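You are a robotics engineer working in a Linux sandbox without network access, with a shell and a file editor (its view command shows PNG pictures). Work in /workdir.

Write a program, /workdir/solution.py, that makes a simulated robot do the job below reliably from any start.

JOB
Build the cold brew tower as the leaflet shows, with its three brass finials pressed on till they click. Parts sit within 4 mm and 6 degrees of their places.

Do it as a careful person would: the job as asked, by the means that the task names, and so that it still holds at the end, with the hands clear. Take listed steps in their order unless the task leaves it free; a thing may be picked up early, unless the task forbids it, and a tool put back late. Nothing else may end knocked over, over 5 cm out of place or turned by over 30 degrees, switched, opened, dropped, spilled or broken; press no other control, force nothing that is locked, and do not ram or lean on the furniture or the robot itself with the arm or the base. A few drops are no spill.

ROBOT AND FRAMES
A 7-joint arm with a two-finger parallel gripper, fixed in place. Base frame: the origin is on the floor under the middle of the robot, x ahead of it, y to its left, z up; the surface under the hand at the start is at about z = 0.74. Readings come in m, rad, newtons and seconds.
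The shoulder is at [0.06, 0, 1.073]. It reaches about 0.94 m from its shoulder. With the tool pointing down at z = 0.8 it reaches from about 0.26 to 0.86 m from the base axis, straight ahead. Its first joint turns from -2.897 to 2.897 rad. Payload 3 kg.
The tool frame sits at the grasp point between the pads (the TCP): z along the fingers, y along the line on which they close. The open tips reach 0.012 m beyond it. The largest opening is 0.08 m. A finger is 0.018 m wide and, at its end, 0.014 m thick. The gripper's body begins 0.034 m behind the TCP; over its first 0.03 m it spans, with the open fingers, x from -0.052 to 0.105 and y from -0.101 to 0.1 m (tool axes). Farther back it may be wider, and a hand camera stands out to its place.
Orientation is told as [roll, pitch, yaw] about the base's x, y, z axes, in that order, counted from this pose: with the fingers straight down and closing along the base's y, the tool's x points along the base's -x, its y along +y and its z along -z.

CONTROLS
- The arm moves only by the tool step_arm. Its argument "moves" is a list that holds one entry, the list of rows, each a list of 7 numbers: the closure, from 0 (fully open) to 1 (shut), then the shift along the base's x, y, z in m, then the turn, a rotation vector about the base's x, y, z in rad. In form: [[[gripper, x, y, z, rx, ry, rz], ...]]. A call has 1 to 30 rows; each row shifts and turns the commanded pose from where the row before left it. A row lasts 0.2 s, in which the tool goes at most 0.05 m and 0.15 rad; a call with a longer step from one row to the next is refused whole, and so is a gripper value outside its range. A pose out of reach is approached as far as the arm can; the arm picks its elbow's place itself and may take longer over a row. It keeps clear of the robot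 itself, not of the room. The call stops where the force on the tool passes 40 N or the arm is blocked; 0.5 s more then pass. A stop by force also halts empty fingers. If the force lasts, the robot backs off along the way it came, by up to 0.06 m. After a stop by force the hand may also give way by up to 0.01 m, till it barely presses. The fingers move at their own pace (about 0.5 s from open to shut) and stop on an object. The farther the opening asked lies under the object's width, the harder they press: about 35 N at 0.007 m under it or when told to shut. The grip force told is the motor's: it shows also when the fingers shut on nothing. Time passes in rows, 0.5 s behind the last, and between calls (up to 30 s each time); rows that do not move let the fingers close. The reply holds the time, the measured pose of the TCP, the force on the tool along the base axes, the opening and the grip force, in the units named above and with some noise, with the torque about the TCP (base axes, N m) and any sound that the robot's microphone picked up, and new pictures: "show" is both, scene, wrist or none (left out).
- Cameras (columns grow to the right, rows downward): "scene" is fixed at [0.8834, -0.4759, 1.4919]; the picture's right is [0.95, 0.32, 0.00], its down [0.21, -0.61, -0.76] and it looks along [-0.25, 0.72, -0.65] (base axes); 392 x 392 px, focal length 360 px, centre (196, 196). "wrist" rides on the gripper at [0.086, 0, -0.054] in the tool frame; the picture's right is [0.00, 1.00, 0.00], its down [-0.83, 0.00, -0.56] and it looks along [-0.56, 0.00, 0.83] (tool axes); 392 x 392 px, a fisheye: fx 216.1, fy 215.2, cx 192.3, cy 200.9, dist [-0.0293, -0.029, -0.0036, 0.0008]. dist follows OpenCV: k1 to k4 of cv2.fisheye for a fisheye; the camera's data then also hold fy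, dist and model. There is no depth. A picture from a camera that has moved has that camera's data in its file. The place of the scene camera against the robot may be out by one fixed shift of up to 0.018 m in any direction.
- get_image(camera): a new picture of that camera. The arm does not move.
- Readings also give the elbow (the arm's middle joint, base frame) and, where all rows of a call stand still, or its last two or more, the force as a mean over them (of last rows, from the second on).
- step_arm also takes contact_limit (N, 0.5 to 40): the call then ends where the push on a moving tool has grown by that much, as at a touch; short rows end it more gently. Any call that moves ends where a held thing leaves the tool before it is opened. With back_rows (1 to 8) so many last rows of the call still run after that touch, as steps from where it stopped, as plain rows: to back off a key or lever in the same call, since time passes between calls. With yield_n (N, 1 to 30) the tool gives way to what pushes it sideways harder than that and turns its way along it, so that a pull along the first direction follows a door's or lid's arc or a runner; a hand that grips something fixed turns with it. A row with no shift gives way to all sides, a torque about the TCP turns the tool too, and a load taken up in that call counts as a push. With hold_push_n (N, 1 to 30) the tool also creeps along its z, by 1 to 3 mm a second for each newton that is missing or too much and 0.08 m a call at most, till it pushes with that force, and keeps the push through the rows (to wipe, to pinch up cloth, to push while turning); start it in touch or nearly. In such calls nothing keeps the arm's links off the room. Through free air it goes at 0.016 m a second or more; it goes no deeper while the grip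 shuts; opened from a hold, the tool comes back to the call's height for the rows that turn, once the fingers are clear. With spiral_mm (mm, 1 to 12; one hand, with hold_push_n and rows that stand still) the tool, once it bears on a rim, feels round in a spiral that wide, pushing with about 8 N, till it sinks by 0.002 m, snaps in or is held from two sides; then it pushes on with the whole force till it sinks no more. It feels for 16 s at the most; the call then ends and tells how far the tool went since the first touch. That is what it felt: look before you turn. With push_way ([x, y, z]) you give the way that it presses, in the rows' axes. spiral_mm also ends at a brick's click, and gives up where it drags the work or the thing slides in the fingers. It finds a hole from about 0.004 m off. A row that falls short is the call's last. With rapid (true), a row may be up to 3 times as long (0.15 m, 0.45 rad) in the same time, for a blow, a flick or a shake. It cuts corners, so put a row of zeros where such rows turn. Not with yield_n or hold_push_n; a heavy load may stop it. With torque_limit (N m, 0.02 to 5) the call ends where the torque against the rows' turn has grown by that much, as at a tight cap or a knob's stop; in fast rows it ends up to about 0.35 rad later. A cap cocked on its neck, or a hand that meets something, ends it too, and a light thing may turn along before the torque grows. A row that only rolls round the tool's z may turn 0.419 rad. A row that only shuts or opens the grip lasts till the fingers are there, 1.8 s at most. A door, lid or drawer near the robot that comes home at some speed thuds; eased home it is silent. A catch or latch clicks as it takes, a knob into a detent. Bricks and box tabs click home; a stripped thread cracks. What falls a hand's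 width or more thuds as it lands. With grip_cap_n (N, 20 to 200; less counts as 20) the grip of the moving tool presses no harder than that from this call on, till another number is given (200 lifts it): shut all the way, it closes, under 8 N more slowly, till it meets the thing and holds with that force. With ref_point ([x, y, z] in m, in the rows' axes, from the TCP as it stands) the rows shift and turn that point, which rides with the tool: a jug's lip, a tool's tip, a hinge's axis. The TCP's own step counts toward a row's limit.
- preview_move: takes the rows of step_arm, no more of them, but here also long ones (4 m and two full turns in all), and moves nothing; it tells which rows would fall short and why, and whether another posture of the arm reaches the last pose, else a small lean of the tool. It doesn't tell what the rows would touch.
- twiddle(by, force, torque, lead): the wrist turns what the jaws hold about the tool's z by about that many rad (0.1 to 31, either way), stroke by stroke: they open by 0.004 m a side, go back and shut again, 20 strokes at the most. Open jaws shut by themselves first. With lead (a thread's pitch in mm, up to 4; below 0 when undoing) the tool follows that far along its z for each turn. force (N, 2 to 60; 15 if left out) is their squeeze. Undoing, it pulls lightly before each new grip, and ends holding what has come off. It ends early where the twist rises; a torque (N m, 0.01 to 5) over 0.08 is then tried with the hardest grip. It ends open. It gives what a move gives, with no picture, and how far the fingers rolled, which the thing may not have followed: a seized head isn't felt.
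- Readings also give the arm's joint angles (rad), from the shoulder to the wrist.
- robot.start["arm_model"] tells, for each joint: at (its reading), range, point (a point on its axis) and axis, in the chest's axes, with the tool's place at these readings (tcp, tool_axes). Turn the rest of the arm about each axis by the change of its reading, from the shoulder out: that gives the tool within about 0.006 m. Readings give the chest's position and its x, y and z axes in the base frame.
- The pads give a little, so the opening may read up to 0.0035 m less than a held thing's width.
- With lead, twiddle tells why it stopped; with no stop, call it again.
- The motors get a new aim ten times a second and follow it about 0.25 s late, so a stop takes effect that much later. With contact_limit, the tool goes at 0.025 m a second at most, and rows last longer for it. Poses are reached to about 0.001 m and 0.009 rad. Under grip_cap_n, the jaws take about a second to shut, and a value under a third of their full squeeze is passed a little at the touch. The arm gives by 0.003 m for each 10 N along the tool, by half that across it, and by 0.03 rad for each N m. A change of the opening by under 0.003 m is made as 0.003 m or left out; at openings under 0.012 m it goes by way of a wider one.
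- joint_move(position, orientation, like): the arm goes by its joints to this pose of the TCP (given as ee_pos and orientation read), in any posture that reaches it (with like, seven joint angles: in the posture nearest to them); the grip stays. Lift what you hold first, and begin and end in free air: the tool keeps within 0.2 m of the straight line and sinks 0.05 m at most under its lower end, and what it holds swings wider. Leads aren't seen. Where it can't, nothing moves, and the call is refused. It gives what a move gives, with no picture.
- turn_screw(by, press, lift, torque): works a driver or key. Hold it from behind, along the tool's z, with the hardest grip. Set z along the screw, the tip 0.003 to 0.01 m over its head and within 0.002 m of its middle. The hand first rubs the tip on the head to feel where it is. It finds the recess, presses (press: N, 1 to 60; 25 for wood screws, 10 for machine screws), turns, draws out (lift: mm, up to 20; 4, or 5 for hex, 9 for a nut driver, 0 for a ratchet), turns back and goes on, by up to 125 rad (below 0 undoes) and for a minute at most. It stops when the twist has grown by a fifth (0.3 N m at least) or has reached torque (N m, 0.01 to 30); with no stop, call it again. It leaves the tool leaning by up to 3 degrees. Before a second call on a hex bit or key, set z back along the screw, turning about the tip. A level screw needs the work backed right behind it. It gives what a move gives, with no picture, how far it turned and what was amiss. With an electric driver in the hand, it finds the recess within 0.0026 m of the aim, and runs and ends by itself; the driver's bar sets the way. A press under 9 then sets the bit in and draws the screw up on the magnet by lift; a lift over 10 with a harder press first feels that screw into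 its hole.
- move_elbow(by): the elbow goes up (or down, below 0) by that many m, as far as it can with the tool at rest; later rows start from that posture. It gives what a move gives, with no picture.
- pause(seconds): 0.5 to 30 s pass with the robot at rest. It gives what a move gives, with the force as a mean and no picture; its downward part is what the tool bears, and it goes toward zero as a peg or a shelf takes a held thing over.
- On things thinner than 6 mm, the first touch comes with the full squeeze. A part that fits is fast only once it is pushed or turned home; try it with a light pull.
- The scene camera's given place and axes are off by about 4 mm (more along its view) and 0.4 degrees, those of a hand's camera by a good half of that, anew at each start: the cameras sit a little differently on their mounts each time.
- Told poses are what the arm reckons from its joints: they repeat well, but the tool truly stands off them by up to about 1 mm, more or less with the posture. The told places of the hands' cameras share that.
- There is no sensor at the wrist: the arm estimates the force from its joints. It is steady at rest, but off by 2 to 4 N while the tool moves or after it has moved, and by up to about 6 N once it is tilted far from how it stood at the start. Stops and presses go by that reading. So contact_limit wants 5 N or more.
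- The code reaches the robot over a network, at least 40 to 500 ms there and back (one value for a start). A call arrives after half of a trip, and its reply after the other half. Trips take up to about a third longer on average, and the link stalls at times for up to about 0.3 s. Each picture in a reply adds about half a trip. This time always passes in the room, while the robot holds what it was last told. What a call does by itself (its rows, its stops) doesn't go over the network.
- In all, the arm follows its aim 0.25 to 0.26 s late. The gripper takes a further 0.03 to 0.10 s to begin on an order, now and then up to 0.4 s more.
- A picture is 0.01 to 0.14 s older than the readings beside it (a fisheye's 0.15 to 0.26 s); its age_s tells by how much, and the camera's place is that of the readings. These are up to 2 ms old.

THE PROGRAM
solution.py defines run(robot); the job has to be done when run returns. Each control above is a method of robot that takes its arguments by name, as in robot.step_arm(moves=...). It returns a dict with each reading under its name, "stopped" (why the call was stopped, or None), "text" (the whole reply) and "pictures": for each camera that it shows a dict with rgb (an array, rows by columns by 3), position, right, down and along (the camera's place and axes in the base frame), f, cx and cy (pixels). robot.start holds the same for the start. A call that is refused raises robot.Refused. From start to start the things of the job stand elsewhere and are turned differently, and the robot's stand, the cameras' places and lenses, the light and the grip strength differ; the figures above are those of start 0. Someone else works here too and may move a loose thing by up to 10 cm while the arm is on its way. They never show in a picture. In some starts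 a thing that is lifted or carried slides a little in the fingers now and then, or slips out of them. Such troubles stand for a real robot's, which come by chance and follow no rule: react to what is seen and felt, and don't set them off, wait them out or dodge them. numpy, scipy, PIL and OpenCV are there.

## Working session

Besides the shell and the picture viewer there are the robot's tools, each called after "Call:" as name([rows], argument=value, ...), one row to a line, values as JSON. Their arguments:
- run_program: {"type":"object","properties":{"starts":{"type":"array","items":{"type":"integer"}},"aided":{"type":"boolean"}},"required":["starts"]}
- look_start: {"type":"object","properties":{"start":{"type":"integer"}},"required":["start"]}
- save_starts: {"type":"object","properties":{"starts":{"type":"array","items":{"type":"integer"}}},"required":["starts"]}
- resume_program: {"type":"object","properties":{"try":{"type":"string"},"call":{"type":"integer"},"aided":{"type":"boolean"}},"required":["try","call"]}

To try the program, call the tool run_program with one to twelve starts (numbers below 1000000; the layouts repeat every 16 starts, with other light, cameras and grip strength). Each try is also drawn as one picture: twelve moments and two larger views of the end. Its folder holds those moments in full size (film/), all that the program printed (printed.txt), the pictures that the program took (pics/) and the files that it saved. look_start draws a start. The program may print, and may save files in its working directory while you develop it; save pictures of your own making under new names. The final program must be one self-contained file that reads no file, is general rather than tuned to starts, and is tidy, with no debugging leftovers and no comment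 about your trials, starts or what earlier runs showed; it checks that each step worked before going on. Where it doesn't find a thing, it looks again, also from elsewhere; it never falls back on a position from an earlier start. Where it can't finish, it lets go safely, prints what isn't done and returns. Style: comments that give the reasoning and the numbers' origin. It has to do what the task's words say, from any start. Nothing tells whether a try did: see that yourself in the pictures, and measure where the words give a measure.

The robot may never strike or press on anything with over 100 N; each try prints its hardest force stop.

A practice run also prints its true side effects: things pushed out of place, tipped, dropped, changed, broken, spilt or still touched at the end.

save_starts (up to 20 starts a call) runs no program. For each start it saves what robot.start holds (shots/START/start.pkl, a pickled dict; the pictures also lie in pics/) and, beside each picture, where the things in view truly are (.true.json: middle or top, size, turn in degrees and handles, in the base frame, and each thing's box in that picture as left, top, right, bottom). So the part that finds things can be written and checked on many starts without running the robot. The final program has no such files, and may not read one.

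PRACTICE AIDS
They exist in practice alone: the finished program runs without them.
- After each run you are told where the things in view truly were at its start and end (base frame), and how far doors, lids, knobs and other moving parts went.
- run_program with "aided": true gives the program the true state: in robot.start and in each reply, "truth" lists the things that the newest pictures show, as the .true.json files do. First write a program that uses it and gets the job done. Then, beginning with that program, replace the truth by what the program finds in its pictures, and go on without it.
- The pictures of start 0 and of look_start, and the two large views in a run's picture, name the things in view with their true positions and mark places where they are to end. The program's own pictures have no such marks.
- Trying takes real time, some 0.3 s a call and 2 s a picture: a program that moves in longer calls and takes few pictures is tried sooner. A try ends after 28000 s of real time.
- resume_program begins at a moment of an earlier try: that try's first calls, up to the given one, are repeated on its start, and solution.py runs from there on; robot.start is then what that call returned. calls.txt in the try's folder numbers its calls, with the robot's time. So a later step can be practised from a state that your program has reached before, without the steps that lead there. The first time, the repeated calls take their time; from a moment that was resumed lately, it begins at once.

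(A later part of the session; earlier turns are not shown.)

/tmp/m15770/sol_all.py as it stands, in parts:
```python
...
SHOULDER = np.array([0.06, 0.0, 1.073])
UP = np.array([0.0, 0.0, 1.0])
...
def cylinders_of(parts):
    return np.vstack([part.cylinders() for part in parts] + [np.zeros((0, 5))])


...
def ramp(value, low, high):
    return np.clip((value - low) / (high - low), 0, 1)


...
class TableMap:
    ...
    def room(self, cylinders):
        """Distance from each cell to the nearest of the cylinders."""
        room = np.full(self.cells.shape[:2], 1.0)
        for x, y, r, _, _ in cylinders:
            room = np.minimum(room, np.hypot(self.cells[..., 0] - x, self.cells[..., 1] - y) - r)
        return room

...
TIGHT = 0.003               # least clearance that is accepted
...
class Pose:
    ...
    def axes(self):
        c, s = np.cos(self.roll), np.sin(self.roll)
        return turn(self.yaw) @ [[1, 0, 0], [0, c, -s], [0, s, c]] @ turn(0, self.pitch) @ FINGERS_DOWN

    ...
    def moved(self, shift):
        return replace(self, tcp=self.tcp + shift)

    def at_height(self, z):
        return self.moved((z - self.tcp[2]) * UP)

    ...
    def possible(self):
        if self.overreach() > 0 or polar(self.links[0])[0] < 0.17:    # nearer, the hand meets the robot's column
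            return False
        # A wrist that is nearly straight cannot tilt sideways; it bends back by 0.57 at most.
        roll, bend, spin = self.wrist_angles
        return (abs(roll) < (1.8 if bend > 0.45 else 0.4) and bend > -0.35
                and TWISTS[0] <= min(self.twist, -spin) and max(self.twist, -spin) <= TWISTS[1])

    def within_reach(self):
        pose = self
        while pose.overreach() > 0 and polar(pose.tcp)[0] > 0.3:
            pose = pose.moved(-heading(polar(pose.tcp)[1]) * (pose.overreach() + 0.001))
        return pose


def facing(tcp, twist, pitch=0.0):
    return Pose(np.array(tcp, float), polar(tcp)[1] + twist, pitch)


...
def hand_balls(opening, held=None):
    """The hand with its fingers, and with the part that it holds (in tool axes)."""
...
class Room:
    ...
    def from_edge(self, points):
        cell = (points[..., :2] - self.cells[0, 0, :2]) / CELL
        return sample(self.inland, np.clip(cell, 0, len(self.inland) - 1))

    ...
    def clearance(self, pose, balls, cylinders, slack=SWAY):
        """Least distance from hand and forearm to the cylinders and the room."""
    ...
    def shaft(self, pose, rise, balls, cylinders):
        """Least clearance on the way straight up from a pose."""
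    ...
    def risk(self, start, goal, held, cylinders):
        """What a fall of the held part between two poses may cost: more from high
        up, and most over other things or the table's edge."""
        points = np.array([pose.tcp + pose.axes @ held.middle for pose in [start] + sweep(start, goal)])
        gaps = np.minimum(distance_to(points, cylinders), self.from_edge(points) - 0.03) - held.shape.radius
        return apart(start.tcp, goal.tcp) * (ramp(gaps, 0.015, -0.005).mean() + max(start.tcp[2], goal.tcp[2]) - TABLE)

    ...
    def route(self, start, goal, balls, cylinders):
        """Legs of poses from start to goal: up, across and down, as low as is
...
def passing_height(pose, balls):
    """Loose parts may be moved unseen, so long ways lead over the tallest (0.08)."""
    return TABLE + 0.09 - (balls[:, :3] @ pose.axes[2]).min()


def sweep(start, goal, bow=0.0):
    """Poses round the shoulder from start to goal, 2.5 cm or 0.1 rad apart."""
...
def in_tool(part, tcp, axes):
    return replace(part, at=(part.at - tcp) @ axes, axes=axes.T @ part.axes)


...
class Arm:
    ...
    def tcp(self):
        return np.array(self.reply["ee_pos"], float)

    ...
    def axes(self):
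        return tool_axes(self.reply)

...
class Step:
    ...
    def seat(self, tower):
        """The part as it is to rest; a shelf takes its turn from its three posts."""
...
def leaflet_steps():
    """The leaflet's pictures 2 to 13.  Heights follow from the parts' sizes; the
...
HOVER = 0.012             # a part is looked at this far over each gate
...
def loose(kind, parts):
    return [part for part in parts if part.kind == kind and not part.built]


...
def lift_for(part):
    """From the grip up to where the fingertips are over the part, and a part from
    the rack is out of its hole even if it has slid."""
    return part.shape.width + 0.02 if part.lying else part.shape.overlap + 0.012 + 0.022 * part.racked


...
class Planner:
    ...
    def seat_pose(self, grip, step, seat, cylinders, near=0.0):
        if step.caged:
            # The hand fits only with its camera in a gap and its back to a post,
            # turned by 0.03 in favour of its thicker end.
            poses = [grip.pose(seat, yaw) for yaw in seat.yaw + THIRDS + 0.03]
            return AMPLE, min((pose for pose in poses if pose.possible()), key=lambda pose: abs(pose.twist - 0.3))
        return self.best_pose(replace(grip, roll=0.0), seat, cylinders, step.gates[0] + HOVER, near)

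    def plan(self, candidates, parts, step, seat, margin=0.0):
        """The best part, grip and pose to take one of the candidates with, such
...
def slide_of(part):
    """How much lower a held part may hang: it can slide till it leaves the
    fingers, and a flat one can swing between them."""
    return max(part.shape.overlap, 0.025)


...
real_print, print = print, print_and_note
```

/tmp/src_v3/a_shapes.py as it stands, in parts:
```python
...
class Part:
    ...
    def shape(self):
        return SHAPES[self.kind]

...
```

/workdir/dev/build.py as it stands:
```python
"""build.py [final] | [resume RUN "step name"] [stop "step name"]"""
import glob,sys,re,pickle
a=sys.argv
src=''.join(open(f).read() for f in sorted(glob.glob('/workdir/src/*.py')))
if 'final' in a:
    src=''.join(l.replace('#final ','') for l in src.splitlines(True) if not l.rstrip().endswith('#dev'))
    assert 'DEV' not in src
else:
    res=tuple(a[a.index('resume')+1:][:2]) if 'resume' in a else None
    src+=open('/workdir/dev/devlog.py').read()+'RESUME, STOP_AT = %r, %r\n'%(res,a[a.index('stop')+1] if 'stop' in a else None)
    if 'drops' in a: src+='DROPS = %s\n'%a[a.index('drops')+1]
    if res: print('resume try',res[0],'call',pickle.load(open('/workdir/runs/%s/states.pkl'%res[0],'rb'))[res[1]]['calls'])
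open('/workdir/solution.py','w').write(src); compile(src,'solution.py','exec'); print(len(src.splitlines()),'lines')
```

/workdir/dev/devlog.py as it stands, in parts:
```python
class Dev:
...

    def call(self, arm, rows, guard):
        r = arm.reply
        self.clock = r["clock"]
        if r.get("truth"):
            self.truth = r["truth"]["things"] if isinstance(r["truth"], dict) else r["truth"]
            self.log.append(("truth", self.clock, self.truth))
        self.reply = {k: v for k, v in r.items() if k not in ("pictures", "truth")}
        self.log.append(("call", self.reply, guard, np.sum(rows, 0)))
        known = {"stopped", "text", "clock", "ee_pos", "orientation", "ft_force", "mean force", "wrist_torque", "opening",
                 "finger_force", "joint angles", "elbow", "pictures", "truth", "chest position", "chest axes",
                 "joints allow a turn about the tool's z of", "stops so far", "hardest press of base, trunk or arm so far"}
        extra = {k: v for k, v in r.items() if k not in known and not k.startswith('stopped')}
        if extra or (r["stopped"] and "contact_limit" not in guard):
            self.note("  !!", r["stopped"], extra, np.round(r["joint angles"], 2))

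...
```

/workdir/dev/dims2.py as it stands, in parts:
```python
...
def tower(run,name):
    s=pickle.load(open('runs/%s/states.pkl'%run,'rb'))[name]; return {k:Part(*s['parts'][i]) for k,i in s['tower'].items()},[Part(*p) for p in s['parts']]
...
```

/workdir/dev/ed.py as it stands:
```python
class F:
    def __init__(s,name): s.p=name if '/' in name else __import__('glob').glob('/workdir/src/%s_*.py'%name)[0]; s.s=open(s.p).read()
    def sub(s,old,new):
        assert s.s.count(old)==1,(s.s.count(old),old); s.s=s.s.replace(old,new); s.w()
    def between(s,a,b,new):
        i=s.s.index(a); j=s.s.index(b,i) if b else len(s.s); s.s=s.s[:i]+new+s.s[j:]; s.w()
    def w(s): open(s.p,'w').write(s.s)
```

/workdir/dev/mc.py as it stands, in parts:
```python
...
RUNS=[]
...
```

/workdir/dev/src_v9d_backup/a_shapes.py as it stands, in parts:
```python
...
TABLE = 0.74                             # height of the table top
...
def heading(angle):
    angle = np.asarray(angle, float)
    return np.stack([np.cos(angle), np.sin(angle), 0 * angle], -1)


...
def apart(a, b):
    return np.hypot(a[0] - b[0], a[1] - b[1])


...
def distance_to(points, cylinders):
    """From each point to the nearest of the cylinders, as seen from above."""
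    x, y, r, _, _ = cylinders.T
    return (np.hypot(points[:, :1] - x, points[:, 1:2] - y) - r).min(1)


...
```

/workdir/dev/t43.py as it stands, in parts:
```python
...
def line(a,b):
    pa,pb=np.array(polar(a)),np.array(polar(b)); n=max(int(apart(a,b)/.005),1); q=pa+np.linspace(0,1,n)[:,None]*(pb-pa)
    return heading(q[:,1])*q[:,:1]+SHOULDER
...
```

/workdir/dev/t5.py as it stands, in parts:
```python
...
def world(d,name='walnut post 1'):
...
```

```bash
cd /workdir/dev && python3 - <<'E'
from ed import F
d=F('d')
d.between("    def risk(self, start, goal, held, cylinders):","    def route(self, start, goal, balls, cylinders):",'''    def risk(self, poses, held, cylinders):
        """What a fall of the held part on the way through the poses may cost: more from
        high up, most over other things, and near the table's edge, to which it may
        topple or bounce by a hand's width and half the height of its fall."""
        points = np.array([pose.tcp + pose.axes @ held.middle for pose in poses])
        heights = points[:, 2] - TABLE
        costs = (heights + ramp(distance_to(points, cylinders) - held.shape.radius, 0.015, -0.005)
                 + ramp(self.from_edge(points) / (0.1 + 0.5 * heights), 1, 0) ** 2)
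        return np.linalg.norm(np.diff(points, axis=0), axis=1) @ (costs[1:] + costs[:-1]) / 2

    def stopover(self, start, goal, held, balls, cylinders):
        """A pose as low as the start, near the goal, by way of which the held part
        runs less risk than on the direct way; None if there is none."""
        def risk_by(*stops):
            legs = [leg for ends in zip(stops, stops[1:]) for leg in self.route(*ends, balls, cylinders)]
            return self.risk([start, *chain(*legs)], held, cylinders)

        def at_best(pose):
            high = pose.at_height(max(pose.tcp[2], goal.tcp[2]))
            return self.risk([start, *sweep(start, pose), high, *sweep(high, goal)], held, cylinders)

        ring = [facing(goal.at_height(start.tcp[2]).tcp + r * way, goal.twist, goal.pitch)
                for r in (0.17, 0.22, 0.28) for way in heading(np.arange(24) * np.pi / 12)]
        hopes = [(at_best(pose), pose) for pose in ring if pose.possible() and apart(pose.tcp, start.tcp) > 0.05]
        best = risk_by(start, goal) - 0.005, None
        # The true way may have to lead higher, so that the forearm passes the tower.
        for hope, pose in sorted(hopes, key=lambda option: option[0]):
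            if hope < best[0] and self.shaft(pose, max(goal.tcp[2] - pose.tcp[2], 0), balls, cylinders) > 0.025:
                with suppress(Trouble):
                    best = min(best, (risk_by(start, pose, goal), pose), key=lambda option: option[0])
        return best[1]

''')
E
head -40 ../src/a_shapes.py; grep -n "def distance_to" -A8 ../src/*.py; grep -n "def ramp" -A4 ../src/*.py
```

```text
"""Build the cold brew tower in the order of the leaflet.

The wrist camera maps the table and is calibrated on the round base.  Every
part then goes through the same cycle: look, grip, measure it in the hand,
measure its seat, lower it under a force guard, check the depth, let go and
look again.  A part that has been moved or has slipped out of the fingers is
sought and taken anew; one that the hand could not get at in its turn is set
aside first.  Lengths are in metres, angles in radians, all in the base frame.
"""
from dataclasses import dataclass, replace
from functools import cached_property
from itertools import chain, product

import cv2
import numpy as np
from scipy.optimize import least_squares
from scipy.spatial.transform import Rotation

TABLE = 0.74                             # height of the table top
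SHOULDER = np.array([0.06, 0.0, 1.073])
UP = np.array([0.0, 0.0, 1.0])
THIRDS = np.arange(3) * 2 * np.pi / 3    # the tower has three-fold symmetry


class Trouble(Exception):
    """A step did not work; the text says what was seen or felt."""


# A picture that shows too little can also leave a fit with nothing to work on.
FAULTS = (Trouble, ValueError, IndexError, cv2.error)


def turn(yaw=0.0, pitch=0.0):
    """Rotation by pitch about y, then by yaw about z."""
    c, s, cp, sp = np.cos(yaw), np.sin(yaw), np.cos(pitch), np.sin(pitch)
    return np.array([[c * cp, -s, c * sp], [s * cp, c, s * sp], [-sp, 0, cp]])


def heading(angle):
    angle = np.asarray(angle, float)
../src/a_shapes.py:294:def distance_to(points, cylinders):
../src/a_shapes.py-295-    """From each point to the nearest of the cylinders, as seen from above."""
../src/a_shapes.py-296-    x, y, r, _, _ = cylinders.T
../src/a_shapes.py-297-    return (np.hypot(points[:, :1] - x, points[:, 1:2] - y) - r).min(1)
../src/a_shapes.py-298-
../src/a_shapes.py-299-
../src/a_shapes.py-300-def as_one(group):
../src/a_shapes.py-301-    """Upright parts that move together, as one part in the place of the first."""
../src/a_shapes.py-302-    first, whole = group[0], Shape(0.0, [], [], [], [])
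../src/c_map.py:16:def ramp(value, low, high):
../src/c_map.py-17-    return np.clip((value - low) / (high - low), 0, 1)
../src/c_map.py-18-
../src/c_map.py-19-
../src/c_map.py-20-def tints(rgb):
```

```bash
cd /workdir/dev && python3 - <<'E'
from ed import F
d=F('d')
d.between("        def risk_by(*stops):","        def at_best(pose):",'''        def risk_by(*stops):
            try:
                legs = [leg for ends in zip(stops, stops[1:]) for leg in self.route(*ends, balls, cylinders)]
            except Trouble:
                return np.inf
            return self.risk([start, *chain(*legs)], held, cylinders)

''')
d.sub('''                with suppress(Trouble):
                    best = min(best, (risk_by(start, pose, goal), pose), key=lambda option: option[0])
''','''                best = min(best, (risk_by(start, pose, goal), pose), key=lambda option: option[0])
''')
E
cat > t74.py <<'E'
"""t74.py tag half : dump the carry routes of all steps in all layouts"""
from mc import *
tag,half=sys.argv[1],int(sys.argv[2]); out={}
for d in RUNS[half:16:2]:
    for name in [s.name for s in leaflet_steps()]:
        try: B=world(d,name)
        except Exception as e: print('skip',d,name,e); continue
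        step=[s_ for s_ in B.steps if s_.name==name][0]; seat=step.seat(B.tower)
        pl=B.planner.plan(loose(step.kind,B.parts),B.parts,step,seat)
        if not pl: continue
        p,g,pose=pl; B.parts.remove(p); held=in_tool(p,pose.tcp,pose.axes); cyl=cylinders_of(B.parts); balls=hand_balls(p.shape.width,held)
        goal=B.planner.seat_pose(g,step,seat,cyl)[1].moved((step.gates[0]+HOVER+slide_of(p))*UP).within_reach(); start=first=pose.moved(lift_for(p)*UP)
        low=max(start.tcp[2],passing_height(start,balls),passing_height(goal,balls)); pre=[start]
        if p.racked and apart(start.tcp,goal.tcp)>.11:
            rack = loose("rack", B.parts)[0]; across = rack.axes[:, 1] * np.sign(rack.axes[:, 1] @ (SHOULDER - rack.at)); way = (0.085 - (p.at - rack.at) @ across) * across
            if all(B.room.clearance(start.at_height(low).moved(s * way), balls, cyl) > TIGHT for s in np.linspace(0, 1, 12)):
                pre+=[start.at_height(low).moved(s*way) for s in np.linspace(0,1,5)]; start=pre[-1]
        t=time.process_time(); via=B.room.stopover(start.at_height(low),goal,held,balls,cyl); t=time.process_time()-t
        path=pre+sum([sum(B.room.route(a,b,balls,cyl),[]) for a,b in (((start,via),(via,goal)) if via else ((start,goal),))],[])
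        pts=np.array([q.tcp+q.axes@held.middle for q in path])
        out[d[-2:],name]=dict(pts=pts,edge=B.room.from_edge(pts),gap=distance_to(pts,cyl)-held.shape.radius,t=t,via=via is not None,cyl=cyl,kind=p.kind)
pickle.dump(out,open('/tmp/routes_%s_%d.pkl'%(tag,half),'wb'))
E
cat > t75.py <<'E'
import pickle,sys,numpy as np
def load(tag): return {k:v for h in (0,1) for k,v in pickle.load(open('/tmp/routes_%s_%d.pkl'%(tag,h),'rb')).items()}
def m(r):
    ds=np.linalg.norm(np.diff(r['pts'],axis=0),axis=1); mid=lambda a:(a[1:]+a[:-1])/2; h=mid(r['pts'][:,2])-.74
    rr=np.hypot(*(mid(r['pts'])-[.06,0,0])[:,:2].T)
    return np.array([ds.sum(),ds@h,ds@(mid(r['gap'])<.005),ds@(mid(r['edge'])<.08),ds@(mid(r['edge'])<.15),ds@(h>.2),ds@(rr>.75),r['t'],r['via']])
if __name__=='__main__':
  np.set_printoptions(precision=3,suppress=True,linewidth=150); print('len, h*len, over, edge<.08, edge<.15, high, far, t, via')
  for tag in sys.argv[1:]:
    R=load(tag); print(tag,len(R),np.mean([m(r) for r in R.values()],0),'tmax %.1f'%max(r['t'] for r in R.values()))
    for k in ('walnut post','finial','needle','water glass','shelf'): print('   %-12s'%k,np.mean([m(r) for r in R.values() if r['kind']==k],0))
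E
export OMP_NUM_THREADS=1; time (for h in 0 1; do SRC=/workdir/dev/src_v9d_backup timeout 570 python3 t74.py old $h > /tmp/b$h.txt 2>&1 & done; wait); tail -3 /tmp/b0.txt /tmp/b1.txt; python3 t75.py old
```

```text
len, h*len, over, edge<.08, edge<.15, high, far, t, via
old 320 [0.611 0.13  0.161 0.028 0.119 0.295 0.034 0.249 0.694] tmax 0.5
   walnut post  [0.538 0.107 0.237 0.002 0.023 0.039 0.078 0.226 0.75 ]
   finial       [0.751 0.17  0.065 0.112 0.266 0.433 0.    0.24  0.729]
   needle       [0.62  0.183 0.249 0.    0.    0.418 0.069 0.269 0.312]
   water glass  [0.685 0.178 0.145 0.023 0.176 0.405 0.064 0.316 0.75 ]
   shelf        [0.557 0.109 0.2   0.    0.058 0.304 0.019 0.236 0.406]
real	1m17.318s
user	2m29.488s
sys	0m0.255s
tail: option used in invalid context -- 3
```

```bash
cd /workdir/dev && export OMP_NUM_THREADS=1; time (for h in 0 1; do timeout 570 python3 t74.py new $h > /tmp/b$h.txt 2>&1 & done; wait); tail -n 3 /tmp/b0.txt /tmp/b1.txt; python3 t75.py old new
```

```text
==> /tmp/b0.txt <==

==> /tmp/b1.txt <==
len, h*len, over, edge<.08, edge<.15, high, far, t, via
old 320 [0.611 0.13  0.161 0.028 0.119 0.295 0.034 0.249 0.694] tmax 0.5
   walnut post  [0.538 0.107 0.237 0.002 0.023 0.039 0.078 0.226 0.75 ]
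   finial       [0.751 0.17  0.065 0.112 0.266 0.433 0.    0.24  0.729]
   needle       [0.62  0.183 0.249 0.    0.    0.418 0.069 0.269 0.312]
   water glass  [0.685 0.178 0.145 0.023 0.176 0.405 0.064 0.316 0.75 ]
   shelf        [0.557 0.109 0.2   0.    0.058 0.304 0.019 0.236 0.406]
new 320 [0.582 0.123 0.158 0.009 0.064 0.266 0.036 0.563 0.741] tmax 4.6
   walnut post  [0.528 0.102 0.223 0.    0.02  0.    0.078 0.348 0.729]
   finial       [0.638 0.142 0.083 0.027 0.165 0.349 0.007 0.951 0.646]
   needle       [0.652 0.189 0.224 0.    0.    0.434 0.058 0.571 0.438]
   water glass  [0.652 0.174 0.136 0.004 0.021 0.417 0.086 0.601 0.688]
   shelf        [0.562 0.108 0.196 0.    0.05  0.299 0.019 0.268 0.562]
real	2m9.578s
user	4m3.369s
sys	0m0.199s
```

```bash
cd /workdir/dev && cat > t76.py <<'E'
from mc import *
from t75 import load
tiles=[]; names=sys.argv[2].split(';')
for tag in sys.argv[1].split(';'):
  R=load(tag)
  for d in RUNS[int(sys.argv[3]):16:4]:
    B=world(d,'coaster'); im=np.full((330,330,3),255,np.uint8); s=330
    px=lambda p:(int(280-p[1]*s),int(335-p[0]*s))
    yy,xx=np.indices(im.shape[:2]); P=np.stack([(335-yy)/s,(280-xx)/s,np.full(yy.shape,TABLE)],-1)
    im[B.room.from_edge(P)>0]=(250,240,230)
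    for x,y,r,b,t in R[d[-2:],names[0]]['cyl']: cv2.circle(im,px((x,y)),max(int(r*s),1),(150,150,150),1)
    for i,n in enumerate(names):
        if (d[-2:],n) not in R: continue
        pts=R[d[-2:],n]['pts']
        for a,b in zip(pts,pts[1:]): cv2.line(im,px(a),px(b),(255,0,0) if b[2]<.9 else (0,160,0) if b[2]<1 else (0,0,255),1,cv2.LINE_AA)
        cv2.putText(im,str(i),px(pts[0]),0,.4,(0,0,0))
    cv2.putText(im,tag+d[-2:],(3,14),0,.5,(0,0,0)); tiles.append(im)
cv2.imwrite('/workdir/v/a.png',np.vstack([np.hstack(tiles[i:i+4]) for i in range(0,len(tiles),4)]))
E
python3 t76.py 'old;new' 'finial 1;finial 2;finial 3;needle;water glass;blue lid' 2
```

```text
(no output)
```

View /workdir/v/a.png

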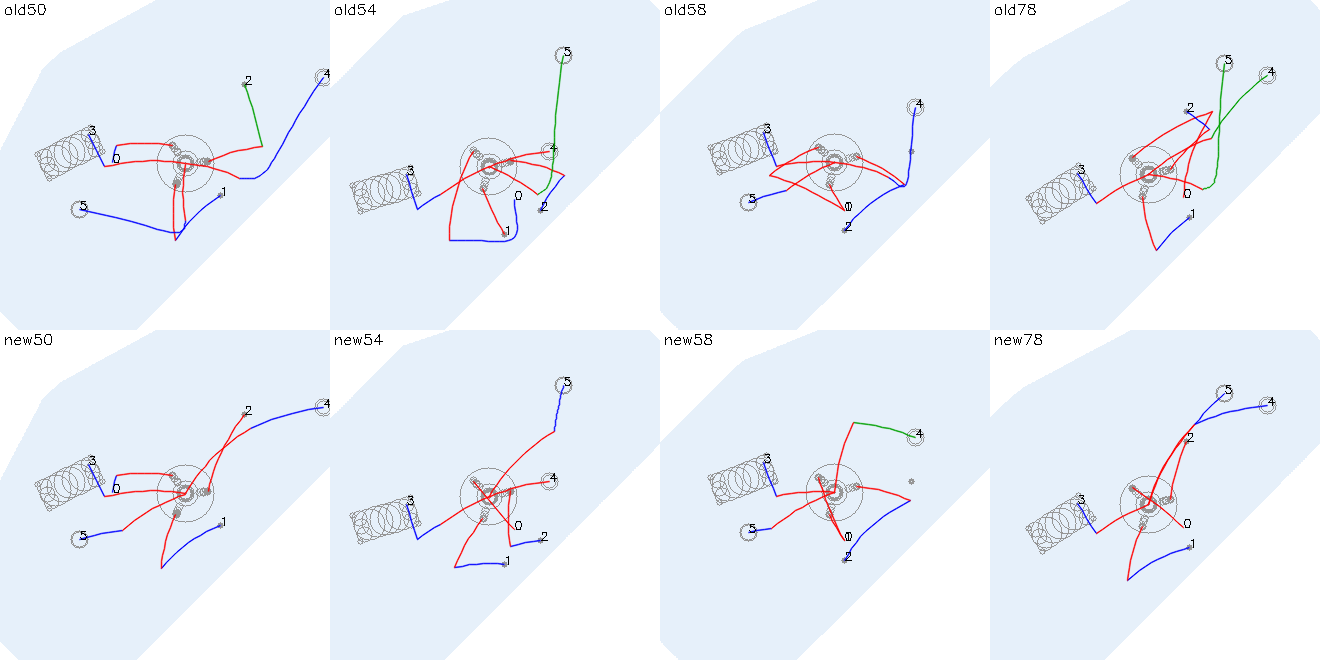

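```bash
cd /workdir && cp -r src dev/src_v10_backup && python3 dev/build.py && grep -n "slipped" dev/devlog.py src/*.py | head; grep -n "DROPS *=" solution.py; python3 - <<'E'
import re
s=open('/workdir/dev/devlog.py').read()
i=s.index('def call'); print(s[i:i+900])
E
```

```text
2557 lines
dev/devlog.py:136:    if not (DROPS and "slipped" in str(words)): print(*words)
src/a_shapes.py:6:look again.  A part that has been moved or has slipped out of the fingers is
src/g_bench.py:54:            raise Trouble(f"the {part.kind} slipped out of the fingers")
2555:DEV, LOUD, DROPS = Dev(), False, {}
def call(self, arm, rows, guard):
        r = arm.reply
        self.clock = r["clock"]
        if r.get("truth"):
            self.truth = r["truth"]["things"] if isinstance(r["truth"], dict) else r["truth"]
            self.log.append(("truth", self.clock, self.truth))
        self.reply = {k: v for k, v in r.items() if k not in ("pictures", "truth")}
        self.log.append(("call", self.reply, guard, np.sum(rows, 0)))
        known = {"stopped", "text", "clock", "ee_pos", "orientation", "ft_force", "mean force", "wrist_torque", "opening",
                 "finger_force", "joint angles", "elbow", "pictures", "truth", "chest position", "chest axes",
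                 "joints allow a turn about the tool's z of", "stops so far", "hardest press of base, trunk or arm so far"}
        extra = {k: v for k, v in r.items() if k not in known and not k.startswith('stopped')}
        if extra or (
```

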